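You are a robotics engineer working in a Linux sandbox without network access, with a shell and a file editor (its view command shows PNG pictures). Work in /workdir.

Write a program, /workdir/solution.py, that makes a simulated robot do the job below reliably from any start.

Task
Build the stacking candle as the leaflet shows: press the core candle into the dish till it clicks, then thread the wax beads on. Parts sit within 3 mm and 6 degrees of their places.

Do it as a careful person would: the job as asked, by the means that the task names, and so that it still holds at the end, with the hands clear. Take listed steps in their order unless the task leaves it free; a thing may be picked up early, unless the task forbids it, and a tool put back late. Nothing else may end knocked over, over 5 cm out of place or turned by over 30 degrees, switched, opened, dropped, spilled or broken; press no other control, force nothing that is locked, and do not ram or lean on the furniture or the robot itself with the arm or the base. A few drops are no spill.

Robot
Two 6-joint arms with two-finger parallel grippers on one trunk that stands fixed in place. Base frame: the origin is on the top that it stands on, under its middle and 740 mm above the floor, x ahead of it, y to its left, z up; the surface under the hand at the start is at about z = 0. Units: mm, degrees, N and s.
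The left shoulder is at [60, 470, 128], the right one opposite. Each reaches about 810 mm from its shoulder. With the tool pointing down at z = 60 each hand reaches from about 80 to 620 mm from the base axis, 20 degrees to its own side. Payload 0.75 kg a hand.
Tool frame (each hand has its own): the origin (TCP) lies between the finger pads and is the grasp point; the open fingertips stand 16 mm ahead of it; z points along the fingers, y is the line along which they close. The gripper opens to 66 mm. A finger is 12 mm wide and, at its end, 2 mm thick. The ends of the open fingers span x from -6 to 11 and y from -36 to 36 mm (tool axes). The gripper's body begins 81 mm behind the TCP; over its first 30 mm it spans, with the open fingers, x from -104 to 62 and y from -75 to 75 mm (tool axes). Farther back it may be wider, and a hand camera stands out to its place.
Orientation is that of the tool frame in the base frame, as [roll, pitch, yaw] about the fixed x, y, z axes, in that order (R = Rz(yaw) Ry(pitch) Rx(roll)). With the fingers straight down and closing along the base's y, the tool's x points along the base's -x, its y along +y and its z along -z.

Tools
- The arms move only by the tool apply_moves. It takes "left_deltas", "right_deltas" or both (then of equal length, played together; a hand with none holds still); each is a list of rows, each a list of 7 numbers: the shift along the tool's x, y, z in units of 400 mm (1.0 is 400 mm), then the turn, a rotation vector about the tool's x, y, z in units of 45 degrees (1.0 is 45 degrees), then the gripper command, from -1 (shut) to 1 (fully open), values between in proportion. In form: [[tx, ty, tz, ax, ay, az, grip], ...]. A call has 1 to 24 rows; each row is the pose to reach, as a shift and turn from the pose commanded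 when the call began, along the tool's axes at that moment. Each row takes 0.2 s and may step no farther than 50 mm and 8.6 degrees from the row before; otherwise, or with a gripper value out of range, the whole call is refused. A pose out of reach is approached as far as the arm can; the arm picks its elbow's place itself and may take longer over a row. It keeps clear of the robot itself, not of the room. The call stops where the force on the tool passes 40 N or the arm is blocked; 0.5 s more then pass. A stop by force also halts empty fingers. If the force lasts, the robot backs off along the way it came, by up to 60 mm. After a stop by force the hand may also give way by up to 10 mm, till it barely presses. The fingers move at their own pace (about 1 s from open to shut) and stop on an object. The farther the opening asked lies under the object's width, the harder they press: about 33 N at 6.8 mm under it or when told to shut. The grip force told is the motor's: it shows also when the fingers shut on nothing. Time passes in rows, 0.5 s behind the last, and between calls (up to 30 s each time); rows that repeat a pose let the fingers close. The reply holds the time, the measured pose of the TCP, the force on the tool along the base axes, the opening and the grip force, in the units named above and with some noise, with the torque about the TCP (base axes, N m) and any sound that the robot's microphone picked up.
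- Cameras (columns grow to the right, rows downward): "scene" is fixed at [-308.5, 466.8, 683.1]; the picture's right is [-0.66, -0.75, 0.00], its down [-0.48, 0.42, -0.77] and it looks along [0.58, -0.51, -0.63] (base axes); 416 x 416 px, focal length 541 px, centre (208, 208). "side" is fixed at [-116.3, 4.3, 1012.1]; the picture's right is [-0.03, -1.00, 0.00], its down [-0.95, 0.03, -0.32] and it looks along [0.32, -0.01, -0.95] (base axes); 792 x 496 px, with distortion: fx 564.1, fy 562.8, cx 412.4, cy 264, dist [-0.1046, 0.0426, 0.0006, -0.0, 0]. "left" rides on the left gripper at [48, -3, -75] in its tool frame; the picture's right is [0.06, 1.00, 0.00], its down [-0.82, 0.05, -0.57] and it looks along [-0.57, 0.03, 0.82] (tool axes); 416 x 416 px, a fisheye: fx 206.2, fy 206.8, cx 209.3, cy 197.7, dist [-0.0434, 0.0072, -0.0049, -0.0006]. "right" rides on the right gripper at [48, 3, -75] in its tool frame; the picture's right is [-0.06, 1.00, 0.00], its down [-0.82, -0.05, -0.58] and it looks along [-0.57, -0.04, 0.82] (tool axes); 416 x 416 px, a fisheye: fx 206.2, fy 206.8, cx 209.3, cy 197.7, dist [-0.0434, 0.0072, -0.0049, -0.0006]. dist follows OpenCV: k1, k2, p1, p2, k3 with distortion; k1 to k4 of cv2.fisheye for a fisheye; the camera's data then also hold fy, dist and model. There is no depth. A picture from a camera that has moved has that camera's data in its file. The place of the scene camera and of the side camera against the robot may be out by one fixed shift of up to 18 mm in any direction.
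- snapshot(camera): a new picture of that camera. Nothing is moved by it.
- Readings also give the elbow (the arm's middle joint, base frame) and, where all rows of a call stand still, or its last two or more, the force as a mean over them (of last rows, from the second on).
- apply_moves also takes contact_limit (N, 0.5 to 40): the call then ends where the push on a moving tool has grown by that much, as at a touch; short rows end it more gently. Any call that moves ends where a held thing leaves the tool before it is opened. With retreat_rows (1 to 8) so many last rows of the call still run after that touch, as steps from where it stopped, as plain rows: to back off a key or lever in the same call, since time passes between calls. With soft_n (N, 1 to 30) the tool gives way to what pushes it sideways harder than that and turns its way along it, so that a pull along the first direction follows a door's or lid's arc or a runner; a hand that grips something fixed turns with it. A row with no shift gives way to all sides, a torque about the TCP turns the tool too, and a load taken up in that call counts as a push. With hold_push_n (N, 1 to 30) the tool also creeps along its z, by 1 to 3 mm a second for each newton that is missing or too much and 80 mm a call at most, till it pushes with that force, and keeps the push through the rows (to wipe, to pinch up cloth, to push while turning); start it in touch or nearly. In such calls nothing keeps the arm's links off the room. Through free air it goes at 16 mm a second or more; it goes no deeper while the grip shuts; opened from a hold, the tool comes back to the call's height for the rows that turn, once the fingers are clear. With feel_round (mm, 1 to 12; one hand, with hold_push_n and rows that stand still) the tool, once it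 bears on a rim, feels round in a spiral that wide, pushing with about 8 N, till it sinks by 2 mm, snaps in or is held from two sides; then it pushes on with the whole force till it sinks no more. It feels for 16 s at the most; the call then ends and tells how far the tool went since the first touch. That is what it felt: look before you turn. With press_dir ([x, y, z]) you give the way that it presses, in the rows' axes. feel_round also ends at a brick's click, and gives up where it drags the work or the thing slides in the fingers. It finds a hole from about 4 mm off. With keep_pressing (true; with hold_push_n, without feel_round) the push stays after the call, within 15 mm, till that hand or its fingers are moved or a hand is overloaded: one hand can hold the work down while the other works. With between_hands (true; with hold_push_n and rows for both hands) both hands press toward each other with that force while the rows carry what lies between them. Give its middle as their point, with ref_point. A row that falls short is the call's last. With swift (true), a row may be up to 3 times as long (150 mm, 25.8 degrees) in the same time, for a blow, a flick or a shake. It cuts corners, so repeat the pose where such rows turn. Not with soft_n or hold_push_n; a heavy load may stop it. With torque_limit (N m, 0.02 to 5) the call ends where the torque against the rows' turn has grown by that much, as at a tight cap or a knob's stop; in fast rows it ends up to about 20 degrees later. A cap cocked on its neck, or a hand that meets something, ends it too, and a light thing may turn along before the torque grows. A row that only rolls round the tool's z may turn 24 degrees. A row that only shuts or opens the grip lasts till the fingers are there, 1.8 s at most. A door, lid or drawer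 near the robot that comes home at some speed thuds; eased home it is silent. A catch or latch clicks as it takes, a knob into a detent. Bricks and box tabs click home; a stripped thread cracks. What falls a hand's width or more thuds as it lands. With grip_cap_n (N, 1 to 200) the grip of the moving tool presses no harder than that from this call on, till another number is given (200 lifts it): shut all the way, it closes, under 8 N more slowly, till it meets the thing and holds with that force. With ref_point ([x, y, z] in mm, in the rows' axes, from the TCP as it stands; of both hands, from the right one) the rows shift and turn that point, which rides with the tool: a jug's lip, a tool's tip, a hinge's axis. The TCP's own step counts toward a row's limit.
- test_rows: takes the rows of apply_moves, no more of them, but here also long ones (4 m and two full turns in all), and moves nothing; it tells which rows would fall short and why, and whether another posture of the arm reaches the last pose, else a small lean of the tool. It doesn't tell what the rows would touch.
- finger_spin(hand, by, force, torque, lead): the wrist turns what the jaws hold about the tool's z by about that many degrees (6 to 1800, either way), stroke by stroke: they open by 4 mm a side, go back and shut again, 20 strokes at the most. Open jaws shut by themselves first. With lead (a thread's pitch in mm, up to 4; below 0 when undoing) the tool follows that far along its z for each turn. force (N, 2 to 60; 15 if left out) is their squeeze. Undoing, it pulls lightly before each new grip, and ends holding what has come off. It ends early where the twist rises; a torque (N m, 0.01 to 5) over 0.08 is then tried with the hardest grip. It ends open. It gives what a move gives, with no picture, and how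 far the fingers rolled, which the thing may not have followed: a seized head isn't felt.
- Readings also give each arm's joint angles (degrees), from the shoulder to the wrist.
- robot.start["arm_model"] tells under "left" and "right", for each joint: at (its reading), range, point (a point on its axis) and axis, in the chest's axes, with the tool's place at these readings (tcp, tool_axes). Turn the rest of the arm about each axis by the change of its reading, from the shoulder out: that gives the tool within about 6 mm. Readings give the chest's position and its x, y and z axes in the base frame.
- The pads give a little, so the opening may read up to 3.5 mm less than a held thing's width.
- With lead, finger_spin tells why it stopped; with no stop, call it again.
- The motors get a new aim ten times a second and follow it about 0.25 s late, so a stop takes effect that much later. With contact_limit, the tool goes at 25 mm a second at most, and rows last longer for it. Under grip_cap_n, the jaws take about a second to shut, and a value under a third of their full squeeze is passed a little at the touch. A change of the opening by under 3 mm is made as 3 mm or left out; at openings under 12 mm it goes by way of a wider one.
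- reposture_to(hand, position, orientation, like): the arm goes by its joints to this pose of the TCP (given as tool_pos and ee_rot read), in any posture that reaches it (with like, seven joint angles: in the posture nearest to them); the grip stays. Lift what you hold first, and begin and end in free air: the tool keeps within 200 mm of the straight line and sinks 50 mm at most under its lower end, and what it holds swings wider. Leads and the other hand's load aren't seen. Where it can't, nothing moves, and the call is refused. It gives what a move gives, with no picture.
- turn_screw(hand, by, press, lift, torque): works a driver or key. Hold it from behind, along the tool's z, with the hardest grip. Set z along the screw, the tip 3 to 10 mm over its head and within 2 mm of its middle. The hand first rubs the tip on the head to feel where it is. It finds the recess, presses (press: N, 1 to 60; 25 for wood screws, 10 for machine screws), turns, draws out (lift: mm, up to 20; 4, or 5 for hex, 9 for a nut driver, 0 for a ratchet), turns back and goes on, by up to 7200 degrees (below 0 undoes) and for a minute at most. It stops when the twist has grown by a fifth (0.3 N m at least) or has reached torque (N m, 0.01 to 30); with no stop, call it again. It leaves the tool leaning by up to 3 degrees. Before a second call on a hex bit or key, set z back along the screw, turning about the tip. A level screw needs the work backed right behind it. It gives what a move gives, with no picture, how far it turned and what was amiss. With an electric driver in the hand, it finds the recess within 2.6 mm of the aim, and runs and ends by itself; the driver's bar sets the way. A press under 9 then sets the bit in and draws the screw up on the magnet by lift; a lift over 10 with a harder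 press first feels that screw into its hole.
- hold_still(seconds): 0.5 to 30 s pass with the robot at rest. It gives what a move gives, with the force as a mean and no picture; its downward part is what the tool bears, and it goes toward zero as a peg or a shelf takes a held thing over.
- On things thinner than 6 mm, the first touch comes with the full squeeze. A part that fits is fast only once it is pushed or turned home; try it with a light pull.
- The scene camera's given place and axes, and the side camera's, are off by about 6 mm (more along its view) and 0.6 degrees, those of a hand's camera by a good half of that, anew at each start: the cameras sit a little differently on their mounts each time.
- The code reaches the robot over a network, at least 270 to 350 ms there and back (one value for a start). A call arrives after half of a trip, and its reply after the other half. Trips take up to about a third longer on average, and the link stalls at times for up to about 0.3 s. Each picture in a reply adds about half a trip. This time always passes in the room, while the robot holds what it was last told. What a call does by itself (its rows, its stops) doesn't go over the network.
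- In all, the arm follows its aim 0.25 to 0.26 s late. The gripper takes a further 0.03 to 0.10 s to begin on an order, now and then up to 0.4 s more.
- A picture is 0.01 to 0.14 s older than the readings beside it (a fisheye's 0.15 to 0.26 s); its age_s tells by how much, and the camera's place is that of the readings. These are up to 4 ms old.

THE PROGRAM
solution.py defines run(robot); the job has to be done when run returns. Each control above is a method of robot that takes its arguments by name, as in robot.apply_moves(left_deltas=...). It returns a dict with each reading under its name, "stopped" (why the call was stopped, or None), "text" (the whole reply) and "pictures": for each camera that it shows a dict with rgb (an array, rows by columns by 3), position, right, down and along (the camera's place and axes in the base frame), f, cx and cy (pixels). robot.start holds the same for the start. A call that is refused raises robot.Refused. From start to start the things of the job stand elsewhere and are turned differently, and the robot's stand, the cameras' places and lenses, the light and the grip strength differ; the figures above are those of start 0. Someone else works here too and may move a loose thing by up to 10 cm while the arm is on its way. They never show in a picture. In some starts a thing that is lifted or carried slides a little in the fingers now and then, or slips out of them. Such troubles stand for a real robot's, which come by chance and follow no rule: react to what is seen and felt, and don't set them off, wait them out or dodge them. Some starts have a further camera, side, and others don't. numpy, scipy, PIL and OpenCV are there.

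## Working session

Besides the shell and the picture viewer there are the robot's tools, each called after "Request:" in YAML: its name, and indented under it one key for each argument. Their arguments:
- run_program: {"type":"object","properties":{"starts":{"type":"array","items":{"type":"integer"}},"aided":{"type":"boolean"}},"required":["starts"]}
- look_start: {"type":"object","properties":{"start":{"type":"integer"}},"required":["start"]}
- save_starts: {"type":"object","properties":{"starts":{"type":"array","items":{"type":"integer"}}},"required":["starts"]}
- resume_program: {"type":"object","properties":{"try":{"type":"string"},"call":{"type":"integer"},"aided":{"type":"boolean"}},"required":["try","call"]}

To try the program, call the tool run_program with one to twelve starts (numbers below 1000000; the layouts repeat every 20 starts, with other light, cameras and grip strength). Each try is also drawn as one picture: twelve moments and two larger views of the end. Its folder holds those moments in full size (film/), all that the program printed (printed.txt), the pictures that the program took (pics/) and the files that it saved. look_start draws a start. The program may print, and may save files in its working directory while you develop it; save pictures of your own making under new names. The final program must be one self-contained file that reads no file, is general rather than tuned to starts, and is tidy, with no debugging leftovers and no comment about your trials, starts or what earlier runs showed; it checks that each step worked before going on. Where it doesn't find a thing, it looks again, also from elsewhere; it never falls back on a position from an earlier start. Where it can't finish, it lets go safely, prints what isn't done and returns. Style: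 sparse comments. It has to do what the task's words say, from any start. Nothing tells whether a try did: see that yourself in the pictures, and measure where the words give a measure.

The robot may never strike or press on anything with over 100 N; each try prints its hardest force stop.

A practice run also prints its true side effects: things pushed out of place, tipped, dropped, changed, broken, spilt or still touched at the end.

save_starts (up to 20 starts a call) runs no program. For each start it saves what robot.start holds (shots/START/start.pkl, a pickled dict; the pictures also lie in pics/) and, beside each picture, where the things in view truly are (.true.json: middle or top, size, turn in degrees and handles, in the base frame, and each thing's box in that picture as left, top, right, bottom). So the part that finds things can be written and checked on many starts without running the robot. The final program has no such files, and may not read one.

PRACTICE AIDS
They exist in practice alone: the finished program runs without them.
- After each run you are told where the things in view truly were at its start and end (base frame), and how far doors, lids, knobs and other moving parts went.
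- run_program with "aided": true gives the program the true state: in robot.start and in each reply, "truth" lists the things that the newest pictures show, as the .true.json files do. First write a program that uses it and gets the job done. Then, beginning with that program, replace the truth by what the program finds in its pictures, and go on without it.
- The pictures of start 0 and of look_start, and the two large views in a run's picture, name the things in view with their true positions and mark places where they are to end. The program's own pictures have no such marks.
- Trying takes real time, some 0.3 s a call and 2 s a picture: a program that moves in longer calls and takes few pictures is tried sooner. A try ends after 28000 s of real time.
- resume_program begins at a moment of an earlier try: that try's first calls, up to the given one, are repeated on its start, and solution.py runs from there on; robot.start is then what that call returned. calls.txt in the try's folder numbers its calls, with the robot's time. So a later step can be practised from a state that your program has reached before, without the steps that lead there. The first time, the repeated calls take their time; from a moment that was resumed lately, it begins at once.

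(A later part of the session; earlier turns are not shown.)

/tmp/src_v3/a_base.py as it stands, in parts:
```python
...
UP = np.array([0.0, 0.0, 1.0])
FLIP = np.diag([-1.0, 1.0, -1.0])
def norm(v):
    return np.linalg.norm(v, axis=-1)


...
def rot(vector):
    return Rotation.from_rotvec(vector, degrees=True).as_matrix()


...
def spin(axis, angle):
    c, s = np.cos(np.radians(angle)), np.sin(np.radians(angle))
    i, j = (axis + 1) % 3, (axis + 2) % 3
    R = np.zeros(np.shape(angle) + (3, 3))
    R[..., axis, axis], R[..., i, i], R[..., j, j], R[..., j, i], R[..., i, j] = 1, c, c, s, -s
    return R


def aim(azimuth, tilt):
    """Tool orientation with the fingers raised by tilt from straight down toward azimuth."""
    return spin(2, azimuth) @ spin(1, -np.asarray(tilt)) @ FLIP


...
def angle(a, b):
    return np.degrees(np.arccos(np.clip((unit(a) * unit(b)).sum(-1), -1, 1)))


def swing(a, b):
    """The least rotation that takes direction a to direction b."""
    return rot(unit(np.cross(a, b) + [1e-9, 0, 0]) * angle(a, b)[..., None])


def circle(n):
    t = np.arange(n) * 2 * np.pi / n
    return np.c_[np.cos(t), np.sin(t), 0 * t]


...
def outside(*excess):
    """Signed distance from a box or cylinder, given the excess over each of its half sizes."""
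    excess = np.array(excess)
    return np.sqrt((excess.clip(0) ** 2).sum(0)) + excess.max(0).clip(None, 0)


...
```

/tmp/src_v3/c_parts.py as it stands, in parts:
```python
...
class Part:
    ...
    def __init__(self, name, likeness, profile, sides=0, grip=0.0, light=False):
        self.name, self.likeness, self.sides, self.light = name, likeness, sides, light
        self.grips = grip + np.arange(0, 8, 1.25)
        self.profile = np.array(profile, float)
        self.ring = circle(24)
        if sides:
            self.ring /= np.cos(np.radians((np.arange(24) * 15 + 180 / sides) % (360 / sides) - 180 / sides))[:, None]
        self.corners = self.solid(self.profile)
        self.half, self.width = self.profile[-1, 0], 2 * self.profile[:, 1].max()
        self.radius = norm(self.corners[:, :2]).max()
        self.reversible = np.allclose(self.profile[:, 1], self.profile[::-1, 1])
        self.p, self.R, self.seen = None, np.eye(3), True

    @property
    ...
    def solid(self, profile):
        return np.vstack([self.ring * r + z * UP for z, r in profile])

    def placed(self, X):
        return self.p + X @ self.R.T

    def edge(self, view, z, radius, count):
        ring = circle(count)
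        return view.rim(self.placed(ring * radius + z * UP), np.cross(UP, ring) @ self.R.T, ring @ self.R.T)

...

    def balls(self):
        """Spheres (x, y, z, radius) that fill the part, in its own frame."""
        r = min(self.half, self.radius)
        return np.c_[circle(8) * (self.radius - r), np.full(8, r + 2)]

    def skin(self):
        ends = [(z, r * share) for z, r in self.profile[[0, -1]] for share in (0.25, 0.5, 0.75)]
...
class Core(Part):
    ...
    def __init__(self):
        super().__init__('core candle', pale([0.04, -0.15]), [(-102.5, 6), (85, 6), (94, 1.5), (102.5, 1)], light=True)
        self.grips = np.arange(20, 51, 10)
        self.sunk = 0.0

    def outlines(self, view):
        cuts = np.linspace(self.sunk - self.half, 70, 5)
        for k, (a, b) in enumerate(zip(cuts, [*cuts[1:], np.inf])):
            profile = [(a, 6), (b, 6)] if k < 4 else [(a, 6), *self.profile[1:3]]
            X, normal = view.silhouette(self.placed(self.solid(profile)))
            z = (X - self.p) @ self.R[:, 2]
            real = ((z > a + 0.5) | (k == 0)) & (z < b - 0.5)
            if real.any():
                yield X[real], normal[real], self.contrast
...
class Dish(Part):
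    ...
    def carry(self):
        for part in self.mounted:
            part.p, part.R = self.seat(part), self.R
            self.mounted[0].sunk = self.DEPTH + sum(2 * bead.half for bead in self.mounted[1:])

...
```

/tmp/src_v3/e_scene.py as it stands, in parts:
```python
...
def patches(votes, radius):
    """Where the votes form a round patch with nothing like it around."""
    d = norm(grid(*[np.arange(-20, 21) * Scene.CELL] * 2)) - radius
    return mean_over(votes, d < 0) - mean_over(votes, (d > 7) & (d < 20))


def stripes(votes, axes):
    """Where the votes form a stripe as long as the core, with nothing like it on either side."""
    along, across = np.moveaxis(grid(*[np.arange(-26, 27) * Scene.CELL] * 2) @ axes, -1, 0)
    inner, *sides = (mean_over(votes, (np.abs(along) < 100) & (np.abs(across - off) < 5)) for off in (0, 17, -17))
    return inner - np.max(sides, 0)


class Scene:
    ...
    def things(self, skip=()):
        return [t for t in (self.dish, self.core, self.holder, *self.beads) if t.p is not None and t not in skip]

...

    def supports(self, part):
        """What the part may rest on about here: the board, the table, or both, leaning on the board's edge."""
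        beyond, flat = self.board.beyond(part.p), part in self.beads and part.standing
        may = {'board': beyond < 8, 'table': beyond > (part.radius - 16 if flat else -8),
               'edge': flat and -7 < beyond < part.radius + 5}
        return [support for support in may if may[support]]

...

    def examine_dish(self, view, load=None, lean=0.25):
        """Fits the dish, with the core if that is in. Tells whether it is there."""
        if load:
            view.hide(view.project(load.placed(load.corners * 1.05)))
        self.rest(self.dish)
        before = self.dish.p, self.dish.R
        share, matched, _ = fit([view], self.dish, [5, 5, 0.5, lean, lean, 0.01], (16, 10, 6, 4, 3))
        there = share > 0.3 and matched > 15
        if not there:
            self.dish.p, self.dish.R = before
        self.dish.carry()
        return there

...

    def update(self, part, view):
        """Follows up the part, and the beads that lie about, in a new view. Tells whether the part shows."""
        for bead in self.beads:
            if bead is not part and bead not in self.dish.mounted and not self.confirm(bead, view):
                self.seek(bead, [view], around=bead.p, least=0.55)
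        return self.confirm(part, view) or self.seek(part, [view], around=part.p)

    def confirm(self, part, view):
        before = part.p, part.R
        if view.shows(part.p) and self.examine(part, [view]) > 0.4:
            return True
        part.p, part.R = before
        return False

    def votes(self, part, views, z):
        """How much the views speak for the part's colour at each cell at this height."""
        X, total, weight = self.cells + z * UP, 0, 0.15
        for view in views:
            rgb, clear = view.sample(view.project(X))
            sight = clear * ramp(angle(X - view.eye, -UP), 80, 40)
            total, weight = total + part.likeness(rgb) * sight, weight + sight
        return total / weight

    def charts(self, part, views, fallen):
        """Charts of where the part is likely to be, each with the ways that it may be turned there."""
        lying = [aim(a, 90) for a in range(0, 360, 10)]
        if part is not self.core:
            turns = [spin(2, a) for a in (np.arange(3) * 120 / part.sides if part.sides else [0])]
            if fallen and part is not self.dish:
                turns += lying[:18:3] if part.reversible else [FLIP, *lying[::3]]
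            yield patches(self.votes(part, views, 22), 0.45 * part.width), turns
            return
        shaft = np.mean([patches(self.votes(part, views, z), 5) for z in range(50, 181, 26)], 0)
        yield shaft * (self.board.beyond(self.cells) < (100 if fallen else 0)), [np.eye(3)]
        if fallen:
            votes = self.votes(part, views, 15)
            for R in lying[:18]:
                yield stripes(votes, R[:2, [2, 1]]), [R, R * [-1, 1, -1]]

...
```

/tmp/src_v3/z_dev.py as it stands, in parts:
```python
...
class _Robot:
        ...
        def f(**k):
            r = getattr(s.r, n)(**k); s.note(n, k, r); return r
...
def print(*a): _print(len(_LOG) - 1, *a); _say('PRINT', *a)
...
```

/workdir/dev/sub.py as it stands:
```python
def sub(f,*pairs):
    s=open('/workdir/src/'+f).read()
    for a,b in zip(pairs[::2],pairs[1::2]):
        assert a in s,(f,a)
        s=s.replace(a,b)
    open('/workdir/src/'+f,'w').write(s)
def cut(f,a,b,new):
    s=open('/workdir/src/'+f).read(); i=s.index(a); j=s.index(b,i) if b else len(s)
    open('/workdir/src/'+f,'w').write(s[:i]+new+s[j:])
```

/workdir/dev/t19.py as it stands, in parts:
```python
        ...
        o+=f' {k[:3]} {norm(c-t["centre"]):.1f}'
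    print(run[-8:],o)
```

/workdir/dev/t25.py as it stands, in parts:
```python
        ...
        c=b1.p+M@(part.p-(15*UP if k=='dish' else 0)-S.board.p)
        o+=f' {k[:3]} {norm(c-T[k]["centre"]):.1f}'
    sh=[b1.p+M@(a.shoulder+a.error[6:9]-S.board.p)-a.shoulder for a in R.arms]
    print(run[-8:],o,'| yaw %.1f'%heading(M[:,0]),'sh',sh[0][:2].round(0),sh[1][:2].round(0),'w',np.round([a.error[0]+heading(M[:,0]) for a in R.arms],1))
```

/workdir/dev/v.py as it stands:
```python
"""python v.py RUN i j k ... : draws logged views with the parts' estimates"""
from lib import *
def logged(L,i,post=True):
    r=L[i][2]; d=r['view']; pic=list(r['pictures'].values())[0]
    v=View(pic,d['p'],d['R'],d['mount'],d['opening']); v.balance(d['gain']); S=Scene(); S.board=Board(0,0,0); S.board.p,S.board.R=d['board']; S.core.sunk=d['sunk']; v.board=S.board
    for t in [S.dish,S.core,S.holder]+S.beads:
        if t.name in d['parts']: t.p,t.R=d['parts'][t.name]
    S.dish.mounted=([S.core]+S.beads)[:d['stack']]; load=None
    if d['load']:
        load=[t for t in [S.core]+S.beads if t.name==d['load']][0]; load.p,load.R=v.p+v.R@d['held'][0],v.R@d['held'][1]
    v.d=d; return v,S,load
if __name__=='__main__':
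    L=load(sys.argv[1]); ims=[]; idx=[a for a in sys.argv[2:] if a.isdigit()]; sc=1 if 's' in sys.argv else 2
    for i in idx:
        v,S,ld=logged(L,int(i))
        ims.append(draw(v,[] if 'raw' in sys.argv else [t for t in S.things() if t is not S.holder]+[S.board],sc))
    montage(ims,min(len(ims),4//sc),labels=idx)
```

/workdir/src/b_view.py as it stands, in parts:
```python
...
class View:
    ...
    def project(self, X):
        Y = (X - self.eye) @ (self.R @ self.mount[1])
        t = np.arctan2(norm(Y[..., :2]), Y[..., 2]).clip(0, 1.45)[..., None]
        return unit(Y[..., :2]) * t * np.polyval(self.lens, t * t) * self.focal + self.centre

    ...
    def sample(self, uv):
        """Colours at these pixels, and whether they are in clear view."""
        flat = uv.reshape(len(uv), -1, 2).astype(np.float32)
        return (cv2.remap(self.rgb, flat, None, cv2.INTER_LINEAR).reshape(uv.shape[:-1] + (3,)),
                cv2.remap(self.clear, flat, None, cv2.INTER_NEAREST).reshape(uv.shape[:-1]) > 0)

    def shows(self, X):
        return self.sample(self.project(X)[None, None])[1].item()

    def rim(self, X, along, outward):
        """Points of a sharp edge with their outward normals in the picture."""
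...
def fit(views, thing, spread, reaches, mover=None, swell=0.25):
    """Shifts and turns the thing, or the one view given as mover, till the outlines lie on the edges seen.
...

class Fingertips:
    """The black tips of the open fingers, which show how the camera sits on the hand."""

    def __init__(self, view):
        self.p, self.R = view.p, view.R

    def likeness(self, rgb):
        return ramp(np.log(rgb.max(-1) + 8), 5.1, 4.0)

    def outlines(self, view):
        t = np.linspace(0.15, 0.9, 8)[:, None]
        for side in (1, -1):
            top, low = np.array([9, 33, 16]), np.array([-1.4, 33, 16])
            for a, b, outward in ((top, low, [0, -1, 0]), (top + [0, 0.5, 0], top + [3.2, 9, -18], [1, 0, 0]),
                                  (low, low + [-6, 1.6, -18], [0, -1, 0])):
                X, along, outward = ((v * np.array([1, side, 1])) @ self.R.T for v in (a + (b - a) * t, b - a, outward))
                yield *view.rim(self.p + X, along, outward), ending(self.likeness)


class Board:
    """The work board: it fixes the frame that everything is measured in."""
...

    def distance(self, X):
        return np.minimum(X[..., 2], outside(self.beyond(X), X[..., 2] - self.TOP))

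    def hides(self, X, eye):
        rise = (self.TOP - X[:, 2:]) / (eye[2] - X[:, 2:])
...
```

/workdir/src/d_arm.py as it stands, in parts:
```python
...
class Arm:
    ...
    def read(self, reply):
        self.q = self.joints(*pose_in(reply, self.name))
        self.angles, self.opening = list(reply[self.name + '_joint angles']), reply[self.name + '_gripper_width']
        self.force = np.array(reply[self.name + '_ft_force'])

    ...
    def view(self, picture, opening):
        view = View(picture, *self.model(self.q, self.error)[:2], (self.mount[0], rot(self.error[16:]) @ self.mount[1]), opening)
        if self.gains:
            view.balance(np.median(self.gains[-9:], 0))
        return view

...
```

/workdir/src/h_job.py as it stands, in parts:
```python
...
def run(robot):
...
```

View /tmp/m.png

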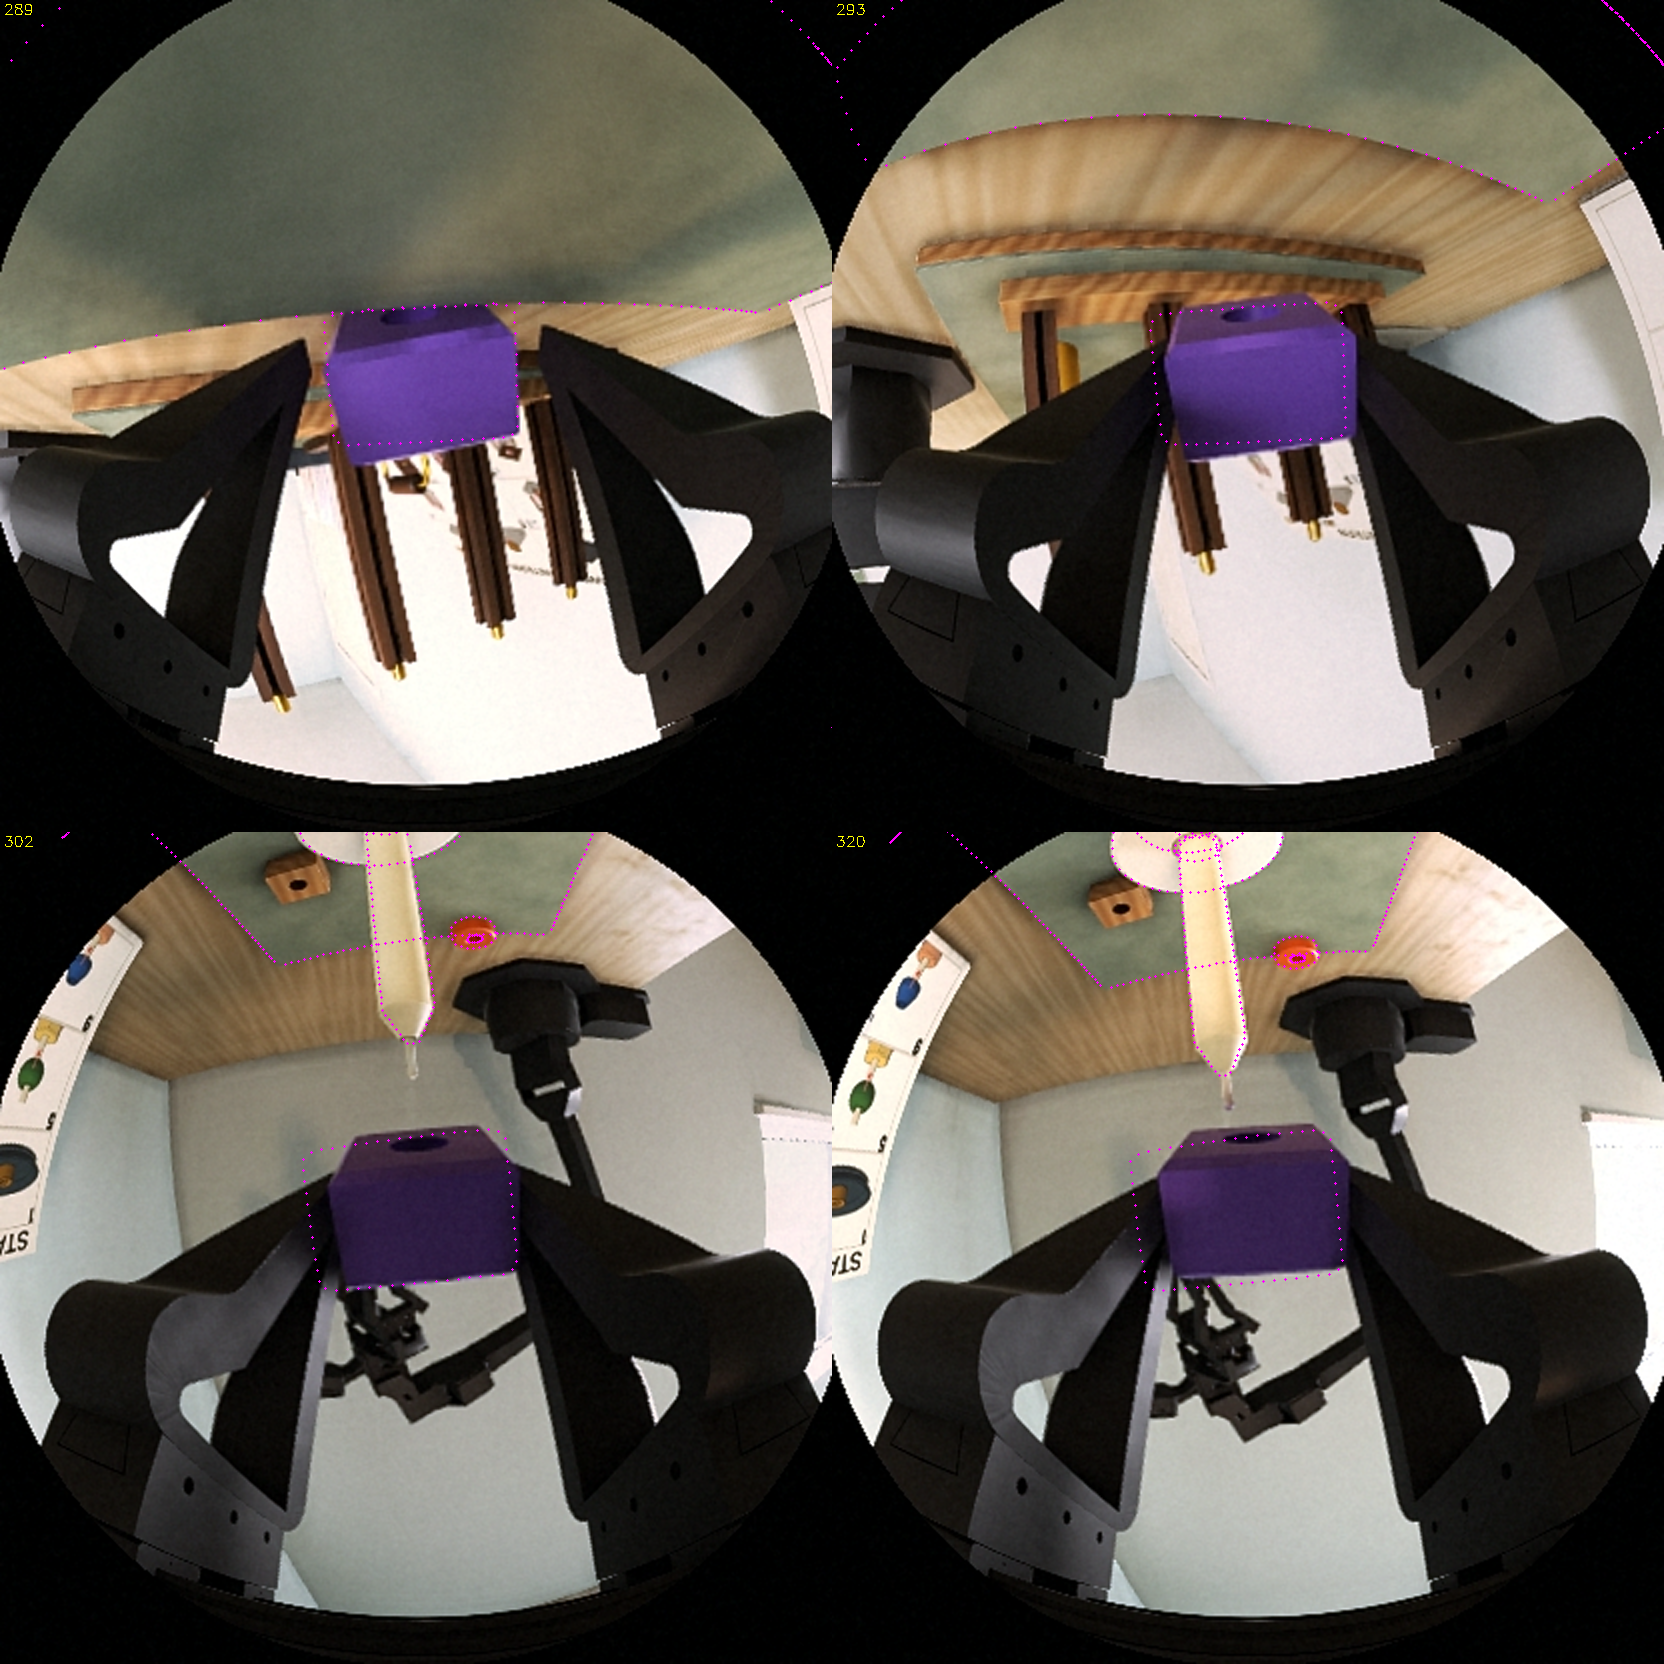

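```bash
cd /workdir/dev; python - <<'EOF'
from sub import *
sub('b_view.py',
"""    def shows(self, X):
        return self.sample(self.project(X)[None, None])[1].item()
""","""    def shows(self, X):
        \"\"\"The share of these points that is in clear view.\"\"\"
        return self.sample(self.project(X).reshape(1, -1, 2))[1].mean()
""",
"""class Fingertips:""","""def best_fit(thing, fits):
    \"\"\"Leaves the thing in the pose that explains most, of (share, matched, trust, p, R). Returns its match.\"\"\"
    share, matched, _, thing.p, thing.R = max(fits, key=lambda f: f[0] * f[1] * f[2])
    return share * min(matched / 14, 1)


class Fingertips:""")
sub('c_parts.py',
"""        self.grips = grip + np.arange(0, 8, 1.25)
        self.profile = np.array(profile, float)
""","""        self.grip, self.profile = grip, np.array(profile, float)
""",
"""        self.p, self.R, self.seen = None, np.eye(3), True
""","""        self.p, self.R, self.lost, self.fallen = None, np.eye(3), False, False
""",
"""    def edge(self, view, z, radius, count):""","""    def attitudes(self):
        \"\"\"A spread of the ways that it may be turned: standing or leaning, and after a fall any way.\"\"\"
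        tilts = [0, 17, 35] + [60, 85] * self.fallen + [110, 145, 180] * (self.fallen and not self.reversible)
        turns = np.arange(3) * 120 / self.sides if self.sides else [0]
        return [rot(axis * tilt) @ spin(2, turn) for tilt in tilts for turn in turns
                for axis in circle(int(13 * np.sin(np.radians(tilt))) + 1 + 2 * (tilt % 180 > 0))]

    def grips(self, tilt):
        \"\"\"Where the pads may take it: how far along its axis, how much higher, and at what cost.\"\"\"
        return np.array([(self.grip, up, up / 5) for up in np.arange(0, 8, 1.25)])

    def edge(self, view, z, radius, count):""",
"""    def balls(self):
        \"\"\"Spheres""","""    def roof(self, X):
        return (norm((X - self.p)[..., :2]) < self.radius) * (self.p[2] + self.half)

    def balls(self):
        \"\"\"Spheres""",
"""        self.grips = np.arange(20, 51, 10)
        self.sunk = 0.0
""","""        self.sunk = 0.0

    def attitudes(self):
        return [] if self.standing else [self.R, self.R @ FLIP]

    def grips(self, tilt):
        in_view = 79 / abs(np.sin(np.radians(tilt))) - self.half  # the camera has to see the foot
        return np.array([(in_view + more, up, more / 20 + up / 5) for more in (0, 10, 20, 30)
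                         for up in ([0] if self.standing else [0, 1.5, 3, 4])])
""",
"""    def balls(self):
        return np.c_[np.linspace(-96, 96, 14)[:, None] * UP, np.full(14, 7)]
""","""    def balls(self):
        return np.c_[np.linspace(-96, 96, 14)[:, None] * UP, np.full(14, 7)]

    def skin(self):
        return self.solid([(z, 6) for z in np.linspace(-self.half, 85, 16)])
""",
"""    def distance(self, X):
        across, z = norm((X - self.p)[..., :2]), (X - self.p)[..., 2]
        return np.minimum(outside(across - self.RIM, z + 9), outside(across - self.SOCKET, z))
""","""    def attitudes(self):
        return []

    def distance(self, X):
        across, z = norm((X - self.p)[..., :2]), (X - self.p)[..., 2]
        bowl = outside(across - self.RIM, z + 9, np.maximum(z + 25 - 1.1 * (across - 47).clip(0), -1) * 0.7)
        return np.minimum(bowl, outside(across - self.SOCKET, z))

    def roof(self, X):
        across = norm((X - self.p)[..., :2])
        return (across < self.RIM) * (self.p[2] + np.interp(across, [16, 17, 47, 62], [0, -25, -25, -9]))
""")
cut('e_scene.py',"    def supports(self, part):","    def examine_dish(",'''    def floor(self, X, part):
        """The height of what a part would rest on at these points."""
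        below = [] if part is self.dish else self.things((part, self.core, *self.dish.mounted))
        return np.max([Board.TOP * (self.board.beyond(X) < 0)] + [thing.roof(X) for thing in below], 0)

    def rest(self, part, floor=Board.TOP):
        """Lets the part tip till it rests on a level floor of this height."""
        axis = part.R[:, 2]
        if part.standing:
            part.R = swing(axis, UP * np.sign(axis[2])) @ part.R
        for step in () if part.standing else [5] * 9 + [1] * 5:
            turns = rot(np.vstack([0 * UP, circle(12) * step])) @ part.R
            part.R = turns[np.argmax((turns[:, 2] @ part.corners.T).min(1) + 0.06 * step * (np.arange(13) == 0))]
        part.p = np.r_[part.p[:2], floor - (part.corners @ part.R[2]).min()]

    def examine(self, part, views, reach=10, thorough=False):
        """Fits a part near where it is thought to be: on a level floor, or propped up where the floor has steps."""
        start, eye, fits = part.p, np.mean([view.eye for view in views], 0), []
        beyond, upright = self.board.beyond(start), part.standing and part not in self.beads
        floors = [Board.TOP] * int(beyond < 8) + [0] * int(beyond > (part.radius - 16 if part.standing else -8))
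        steps = not upright and np.ptp(self.floor(part.placed(part.skin() * 1.3), part)) > 4
        if part is self.core:
            part.sunk = 2 * self.holder.half * upright
        for k, R in enumerate([part.R] + part.attitudes() * thorough):
            for floor in floors + [None] * int(steps):
                part.p, part.R = start, R
                if floor is None and k:
                    X = part.placed(part.skin())
                    part.p = start + UP * np.max(self.floor(X, part) - X[:, 2])
                elif floor is not None:
                    if k and part.standing and angle(R[:, 2], UP) % 180 > 1:
                        continue
                    self.rest(part, floor)
                flat = floor is not None and part.standing
                lean, rise = (0.3, 0.4) if flat else (5, 1.5) if floor is not None else (7, 4 if k else 2)
                part.p = start + (start - eye) * (part.p[2] - start[2]) / min(start[2] - eye[2], -60)
                for reaches, doubt in ((np.geomspace(reach * 1.5, 5, 3), reach), ((4, 3), 2)):
                    if floor is not None:
                        self.rest(part, floor)
                    turn = 0.01 if flat and not part.sides else 20
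                    share, matched, _ = fit(views, part, [doubt, doubt, rise, lean, lean, turn], reaches)
                fits.append((share, matched, 1 if flat else 0.88, part.p, part.R))
        return best_fit(part, fits) if fits else 0

    def examine_held(self, part, view):
        """Fits the part in the hand, which can only have slid and turned between the pads."""
        axes, (p, R), fits = np.kron(np.eye(2), view.R), (part.p, part.R), []
        spread = axes @ np.diag(part.PLAY ** 2) @ axes.T
        if part is self.core:
            spread[:3, :3] += np.outer(R[:, 2], R[:, 2]) * 3 ** 2
        for wider, turn, trust in ((1, 0, 1), (4, 0, 0.85), *[(2, turn, 0.75) for turn in (-36, -18, 18, 36)] * (part in self.beads)):
            part.p, part.R = p, rot(view.R[:, 1] * turn) @ R
            share, matched, _ = fit([view], part, spread * wider ** 2, (26, 20, 14, 9, 6, 4, 3)[2 * (wider == 1):], swell=part.SWELL)
            fits.append((share, matched, trust, part.p, part.R))
        return best_fit(part, fits)

''')
cut('e_scene.py',"    def update(self, part, view):","    def votes(",'''    def update(self, part, view):
        """Follows up the part in a new view, and any bead that has been moved. Tells whether the part shows."""
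        for bead in self.beads:
            if bead is not part and bead.p is not None and bead not in self.dish.mounted:
                before = bead.p, bead.R
                moved = not self.confirm(bead, view) and self.seek(bead, [view], around=bead.p, least=0.55)
                if not moved or norm(bead.p - before[0]) < 25 or view.shows(bead.placed(bead.corners)) < 0.9:
                    bead.p, bead.R = before
        return self.confirm(part, view, thorough=True) or self.seek(part, [view], around=part.p)

    def confirm(self, part, view, thorough=False):
        before = part.p, part.R
        if view.shows(part.p) and self.examine(part, [view], thorough=thorough) > 0.4:
            return True
        part.p, part.R = before
        return False

''')
cut('e_scene.py',"    def charts(",None,'''    def charts(self, part, views):
        """Charts of where the part is likely to be, each with its height and turn there."""
        if part is not self.core:
            for z in (22, 42) if part.fallen else (22,):
                yield patches(self.votes(part, views, z), 0.45 * part.width), z, np.eye(3)
            return
        shaft = np.mean([patches(self.votes(part, views, z), 5) for z in range(50, 181, 26)], 0)
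        yield shaft * (self.board.beyond(self.cells) < 100 * part.fallen), Board.TOP + part.half, np.eye(3)
        for z in (12, 26) if part.fallen else ():
            votes = self.votes(part, views, z)
            for R in aim(np.arange(0, 180, 5), 90):
                yield stripes(votes, R[:2, [2, 1]]), z, R

    def guesses(self, part, views, around):
        """Likely poses of a part, from its colour."""
        charts, heights, turns = zip(*self.charts(part, views))
        allowed = (self.board.beyond(self.cells) < self.REACH) & (norm(self.cells[..., :2] - self.mast) > self.MAST + 5)
        if around is not None:
            allowed &= norm((self.cells - around)[..., :2]) < 125
        for other in self.things((part, self.holder, self.dish) if part is self.core else (part, *self.dish.mounted)):
            allowed &= norm((self.cells - other.p)[..., :2]) > min(other.radius, 25)
        for _ in range(3):
            k, i, j = np.unravel_index(np.argmax(np.array(charts) * allowed), np.shape(charts))
            if charts[k][i, j] < 0.08:
                return
            allowed &= norm(self.cells - self.cells[i, j]) > 35
            yield self.cells[i, j] + heights[k] * UP, turns[k], charts[k][i, j]

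    def seek(self, part, views, around=None, least=0.42):
        """Looks for a part anywhere in these views. Tells whether it was found."""
        before, found = (part.p, part.R), []
        for part.p, part.R, vote in list(self.guesses(part, views, around)):
            near = sorted(views, key=lambda v: norm(v.eye - part.p) + 1000 * (not v.shows(part.p)))[:3]
            if not found or vote > 0.4 * found[0][2]:
                share = self.examine(part, [v for v in near if v.shows(part.p)] or near, thorough=True)
                found.append((share + 0.5 * vote, share, vote, part.p, part.R))
        _, share, _, *pose = max(found, key=lambda f: f[0], default=(0, 0, 0))
        part.p, part.R = pose if share > least else before
        if part is self.dish:
            part.carry()
        return share > least
''')
EOF
cat t22.py; time python t25.py 018 017_start{0,21,45,63}
```

```text
"""offline check of held / pre-grasp fits on aided logs"""
from v import *
import lib
def truths(L):
    T={}; out=[]
    for n,k,r in L:
        for t in r.get('truth',[]): T[key(t['name'])]=t
        out.append(dict(T))
    return out
def cases(run):
    L=load(run); TT=truths(L); b1=Board(*TT[30]['dish']['centre'][:2],TT[30]['dish']['yaw']+90)
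    for i,(n,k,r) in enumerate(L):
        if 'view' not in r or i<30: continue
        v,S,ld=logged(L,i); M=S.board.R@b1.R.T
        now={key(t['name']):t for t in r.get('truth',[])}
        part=ld or min([t for t in S.things() if t not in(S.dish,S.holder) and t not in S.dish.mounted],key=lambda t:norm(t.p-v.p),default=None)
        if part is None or norm(part.p-v.p)>100 or key(part.name) not in now: continue
        if ld is None and part is not S.core and part.p[2]>45: continue
        t=now[key(part.name)]; yield i,v,S,part,ld is not None,S.board.p+M@(np.array(t['centre'])-b1.p),t
if __name__=='__main__':
    rng=np.random.default_rng(0); res={}
    for run in sys.argv[1:]:
        for i,v,S,part,held,p,t in cases(run):
            R0=part.R
            for rep in range(3):
                part.p=p+v.R@(rng.normal(0,[2,.4,2])); part.R=R0
                sh=S.examine_held(part,v) if held else S.examine(part,[v],6)
                if rep==0 and not held and part is not S.core and (sh<0.5 or norm(part.p-p)>3.3 or abs(min(angle(part.R[:,2],UP),angle(part.R[:,2],-UP))-min(t['tilt'],180-t['tilt']))>4): print(run,i,part.name,part.p-p,'%.2f %.0f'%(sh,angle(part.R[:,2],UP)),t['tilt'],'beyond %.0f'%S.board.beyond(p))
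                h=unit(v.R[:,2]*[1,1,0]); e=part.p-p
                res.setdefault((key(part.name),held),[]).append([e@h,e@np.cross(UP,h),e[2],min(angle(part.R[:,2],UP),angle(part.R[:,2],-UP))-min(t['tilt'],180-t['tilt']),sh])
    for k,x in res.items(): x=np.array(x); print(f'{k[0]:7s}',int(k[1]),len(x),'mean',x.mean(0),'sd',x.std(0),'minshare %.2f'%x[:,4].min(),'max %.1f'%norm(x[:,:3]).max())
7_start0  dis 0.3 cor 1.0 pin 2.3 yel 1.4 gre 0.7 whi 4.1 pur 2.2 ora 1.2 blu 2.0 | yaw 0.2 sh [-2.  0.] [-9. -0.] w [ 0.2 -1.1]
_start21  dis 1.2 cor 1.4 pin 1.2 yel 1.2 gre 0.7 whi 5.0 pur 0.2 ora 1.0 blu 1.2 | yaw 0.2 sh [-5.  7.] [3. 1.] w [ 0.2 -1. ]
_start45  dis 0.8 cor 1.6 pin 2.1 yel 1.6 gre 2.1 whi 1.8 pur 2.3 ora 1.1 blu 2.7 | yaw 0.3 sh [6. 0.] [4. 1.] w [0.3 0.5]
_start63  dis 0.4 cor 0.7 pin 2.4 yel 1.2 gre 0.9 whi 2.2 pur 2.4 ora 0.6 blu 0.7 | yaw 1.0 sh [ 4. -1.] [-4.  1.] w [1.  0.4]
start101  dis 0.7 cor 0.6 pin 0.7 yel 0.3 gre 1.5 whi 0.2 pur 0.3 ora 0.9 blu 0.7 | yaw 0.1 sh [-6.  6.] [4. 1.] w [ 0.1 -1.2]
start102  dis 0.3 cor 1.4 pin 1.9 yel 0.5 gre 1.0 whi 3.0 pur 1.1 ora 0.3 blu 0.8 | yaw 0.5 sh [9. 2.] [2. 6.] w [0.5 2.6]
start104  dis 1.2 cor 0.6 pin 0.4 yel 0.3 gre 0.6 whi 1.0 pur 0.7 ora 0.7 blu 0.6 | yaw -0.3 sh [4. 4.] [-8.  0.] w [-0.3 -0.5]
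start106  dis 0.7 cor 1.5 pin 0.5 yel 0.9 gre 1.2 whi 0.5 pur 1.1 ora 0.6 blu 0.8 | yaw 0.7 sh [-4.  3.] [ 1. -0.] w [0.7 0.4]
start107  dis 1.0 cor 1.5 pin 1.7 yel 0.8 gre 0.7 whi 0.5 pur 0.7 ora 0.7 blu 1.1 | yaw 1.7 sh [-5.  3.] [11.  3.] w [1.7 3.1]
start108  dis 0.7 cor 1.3 pin 1.9 yel 1.9 gre 1.1 whi 2.0 pur 1.8 ora 1.2 blu 1.2 | yaw -0.6 sh [-1.  2.] [-0.  6.] w [-0.6  1.1]
start109  dis 0.7 cor 0.9 pin 2.0 yel 2.0 gre 2.1 whi 1.8 pur 3.1 ora 0.7 blu 2.6 | yaw 1.1 sh [-8. -2.] [-2. -3.] w [1.1 0.2]
start110  dis 0.8 cor 1.2 pin 1.2 yel 2.2 gre 1.9 whi 1.9 pur 0.4 ora 3.9 blu 1.5 | yaw -1.2 sh [-8.  2.] [-2.  3.] w [-1.2 -0.3]
start111  dis 1.0 cor 2.1 pin 1.7 yel 2.2 gre 1.0 whi 2.8 pur 2.7 ora 1.9 blu 2.2 | yaw 0.5 sh [-6. -2.] [-9. -0.] w [0.5 0.8]
start112  dis 0.6 cor 1.0 pin 1.0 yel 1.0 gre 1.1 whi 0.5 pur 1.2 ora 1.2 blu 0.7 | yaw 0.7 sh [ 6. -0.] [ 5. -0.] w [0.7 1.2]
real	1m35.110s
user	1m34.224s
sys	0m0.733s
```

```bash
cd /workdir/dev; python - <<'EOF'
s=open('t25.py').read()
s=s.replace("""o+=f' {k[:3]} {norm(c-T[k]["centre"]):.1f}'""","""tl=min(angle(part.R[:,2],UP),angle(part.R[:,2],-UP)); tt=min(T[k]['tilt'],180-T[k]['tilt']); o+=f' {k[:3]} {norm(c-T[k]["centre"]):.1f}'+(f'({tl:.0f}/{tt})' if max(tl,tt)>2 else '')""")
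s=s[:s.index("    print(run[-8:],o,'|")]+"    print(run[-8:],o)\n"
open('t25.py','w').write(s)
EOF
(python t25.py 018_start10  > /tmp/a.txt &  python t25.py 018_start11 017_start{0,21,45,63} 016_start42 > /tmp/b.txt; wait); cat /tmp/a.txt /tmp/b.txt; python t22.py 018_start{102,104,106,107,108,109,110,111,112} 2>&1 | tail -70
```

```text
start101  dis 0.7 cor 0.6 pin 0.7 yel 0.3 gre 1.5 whi 0.2 pur 0.3 ora 0.9(33/33) blu 0.7
start102  dis 0.3 cor 1.4 pin 1.9(22/23) yel 0.5 gre 1.0 whi 3.0(16/16) pur 1.1 ora 0.3 blu 0.8
start104  dis 1.2 cor 0.6 pin 0.4 yel 0.3 gre 0.6 whi 1.0 pur 0.7 ora 0.7 blu 0.6
start106  dis 0.7 cor 1.5 pin 0.5 yel 0.9 gre 1.2 whi 0.5 pur 1.1(39/37) ora 0.6 blu 0.8
start107  dis 1.0 cor 1.5 pin 1.7(16/15) yel 0.8 gre 0.7 whi 0.5 pur 0.7 ora 0.7 blu 1.1
start108  dis 0.7 cor 1.3 pin 1.9(20/16) yel 1.9(16/14) gre 1.1 whi 2.0 pur 1.8(23/18) ora 1.2 blu 1.2
start109  dis 0.7 cor 0.9 pin 2.0 yel 2.0(22/22) gre 2.1 whi 1.8 pur 3.1(27/25) ora 0.7 blu 2.6(20/21)
_start42  dis 0.3 cor 1.3 pin 1.7(24/23) yel 0.3 gre 0.9 whi 1.0(13/16) pur 1.2 ora 0.1 blu 0.5
7_start0  dis 0.3 cor 1.0 pin 2.3(19/20) yel 1.4 gre 0.7 whi 4.1(10/16) pur 2.2 ora 1.2 blu 2.0
_start21  dis 1.2 cor 1.4 pin 1.2 yel 1.2 gre 0.7 whi 5.0(13/0) pur 0.2 ora 1.0(32/33) blu 1.2
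_start45  dis 0.8 cor 1.6 pin 2.1 yel 1.6(20/14) gre 2.1 whi 1.8 pur 2.3 ora 1.1 blu 2.7
_start63  dis 0.4 cor 0.7 pin 2.4(16/16) yel 1.2(17/21) gre 0.9 whi 2.2(19/17) pur 2.4 ora 0.6 blu 0.7
start110  dis 0.8 cor 1.2 pin 1.2 yel 2.2 gre 1.9 whi 1.9 pur 0.4 ora 3.9(10/0) blu 1.5
start111  dis 1.0 cor 2.1 pin 1.7 yel 2.2(24/25) gre 1.0 whi 2.8 pur 2.7(32/32) ora 1.9 blu 2.2
start112  dis 0.6 cor 1.0 pin 1.0 yel 1.0 gre 1.1 whi 0.5 pur 1.2 ora 1.2 blu 0.7(36/35)
018_start102 70 pink fluted bead [ 4.98 -0.58 -1.58] 0.93 24 23 beyond 7
018_start102 72 pink fluted bead [ 5.71 -0.13 -1.88] 0.89 24 23 beyond 7
018_start102 75 pink fluted bead [ 5.55  0.09 -1.79] 0.83 24 23 beyond 7
018_start104 245 orange disc bead [-0.03 -0.06 -1.65] 0.64 6 0 beyond -10
018_start106 137 green ball bead [-5.28  1.01 -1.96] 0.66 2 0 beyond 22
018_start106 253 purple square bead [-0.89 -0.95  2.8 ] 0.53 3 36 beyond 15
018_start106 277 purple square bead [-0.26 -0.02  1.  ] 0.86 30 36 beyond 15
018_start106 281 purple square bead [ 0.55 -0.53  1.88] 0.97 30 36 beyond 15
018_start106 286 purple square bead [-0.26 -0.    0.07] 0.65 30 36 beyond 15
018_start106 289 purple square bead [-0.15  0.8   1.37] 0.50 16 36 beyond 15
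018_start107 158 green ball bead [-3.43 -0.9  -0.2 ] 0.63 0 180 beyond 70
018_start109 148 green ball bead [ 3.2  -1.27 -0.74] 0.63 0 0 beyond -99
018_start109 186 white disc bead [-2.59  2.11  0.02] 0.83 0 0 beyond -59
018_start109 188 white disc bead [-2.32  2.58 -0.07] 0.81 0 0 beyond -59
018_start109 191 white disc bead [-2.24  2.55 -0.31] 0.78 0 0 beyond -59
018_start109 252 orange disc bead [-0.97  3.46 -0.06] 0.90 0 0 beyond -114
018_start109 254 orange disc bead [-0.93  3.73 -0.4 ] 0.83 0 0 beyond -114
018_start109 257 orange disc bead [-0.17  3.65 -0.49] 0.83 0 0 beyond -114
018_start109 260 orange disc bead [-0.31  3.53 -0.76] 0.77 0 0 beyond -114
018_start109 263 orange disc bead [-0.69  3.17 -0.78] 0.82 0 0 beyond -114
018_start109 290 blue cone bead [1.31 1.95 2.24] 0.61 14 21 beyond 17
018_start110 141 green ball bead [-2.44  2.32 -0.6 ] 0.67 0 0 beyond -2
018_start110 143 green ball bead [-2.31  2.42 -0.34] 0.57 0 0 beyond -2
018_start110 242 orange disc bead [1.73 1.41 0.5 ] 0.74 6 0 beyond 22
018_start110 245 orange disc bead [1.61 1.24 1.03] 0.70 9 0 beyond 22
018_start110 276 orange disc bead [2.42 1.16 0.7 ] 0.72 7 0 beyond 21
018_start110 279 orange disc bead [2.21 1.22 0.26] 0.75 6 0 beyond 21
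018_start110 340 orange disc bead [ 1.53  0.18 -0.93] 0.76 7 0 beyond -20
018_start111 109 yellow hexagon bead [-3.43  1.14  0.58] 0.89 25 25 beyond 7
018_start111 111 yellow hexagon bead [-3.4   1.16  0.42] 0.85 25 25 beyond 7
018_start111 114 yellow hexagon bead [-3.38  1.37  0.36] 0.83 25 25 beyond 7
018_start111 179 white disc bead [-3.46  0.92  0.39] 0.80 0 0 beyond -2
018_start111 268 blue cone bead [ 3.26 -1.57 -0.04] 0.85 0 0 beyond -7
018_start111 270 blue cone bead [ 3.76 -1.05  0.05] 0.84 0 0 beyond -7
018_start111 272 blue cone bead [ 3.96 -0.81  0.2 ] 0.81 0 0 beyond -7
018_start112 180 green ball bead [ 0.6  -0.54  0.09] 0.43 0 0 beyond -32
018_start112 183 green ball bead [ 0.59 -0.5  -0.03] 0.46 0 0 beyond -32
core    0 96 mean [ 1.28 -0.05 -1.68  0.21  0.89] sd [6.46 1.76 5.19 0.16 0.07] minshare 0.68 max 37.4
core    1 159 mean [0.52 0.34 1.67 0.18 0.91] sd [1.54 0.94 1.31 0.55 0.05] minshare 0.77 max 5.8
pink    0 96 mean [0.88 0.57 0.14 0.24 0.84] sd [1.56 1.15 0.71 0.38 0.07] minshare 0.64 max 6.1
pink    1 90 mean [-0.15 -0.19  0.48  0.08  0.8 ] sd [1.29 1.11 0.96 0.58 0.05] minshare 0.69 max 6.2
yellow  0 84 mean [0.07 0.35 0.1  0.15 0.83] sd [1.55 1.   0.26 0.47 0.11] minshare 0.58 max 3.9
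yellow  1 90 mean [-0.23  0.43  0.11  0.15  0.78] sd [1.18 0.83 0.48 1.02 0.09] minshare 0.58 max 3.8
green   0 93 mean [ 1.44  0.14 -0.66  0.25  0.65] sd [1.59 0.78 0.38 0.71 0.12] minshare 0.43 max 5.7
green   1 105 mean [ 2.6  -0.61 -0.37  1.12  0.68] sd [1.04 0.98 0.87 4.11 0.06] minshare 0.53 max 6.4
white   0 90 mean [-0.34  0.72  0.32 -0.    0.82] sd [1.15 1.3  0.43 0.34 0.03] minshare 0.77 max 3.6
white   1 87 mean [-0.83  0.31  0.39  0.09  0.8 ] sd [0.76 0.95 0.55 0.34 0.04] minshare 0.69 max 3.4
purple  0 120 mean [ 0.24  0.18  0.05 -1.42  0.88] sd [1.04 1.07 0.77 6.65 0.12] minshare 0.48 max 4.1
purple  1 96 mean [ 1.11 -0.14  0.54 -0.82  0.86] sd [1.95 1.16 1.03 2.9  0.07] minshare 0.60 max 8.8
orange  0 105 mean [ 0.14 -0.07 -0.15  1.12  0.8 ] sd [1.13 1.81 0.5  2.35 0.07] minshare 0.60 max 3.9
orange  1 114 mean [0.28 0.32 0.06 0.89 0.72] sd [1.13 0.91 1.21 3.76 0.08] minshare 0.56 max 4.8
blue    0 78 mean [ 0.69  0.63 -0.05  0.26  0.84] sd [1.59 1.1  0.54 1.07 0.08] minshare 0.61 max 4.9
blue    1 84 mean [ 0.25 -0.14  0.4  -0.5   0.81] sd [0.72 0.86 0.45 1.33 0.06] minshare 0.66 max 3.1
```

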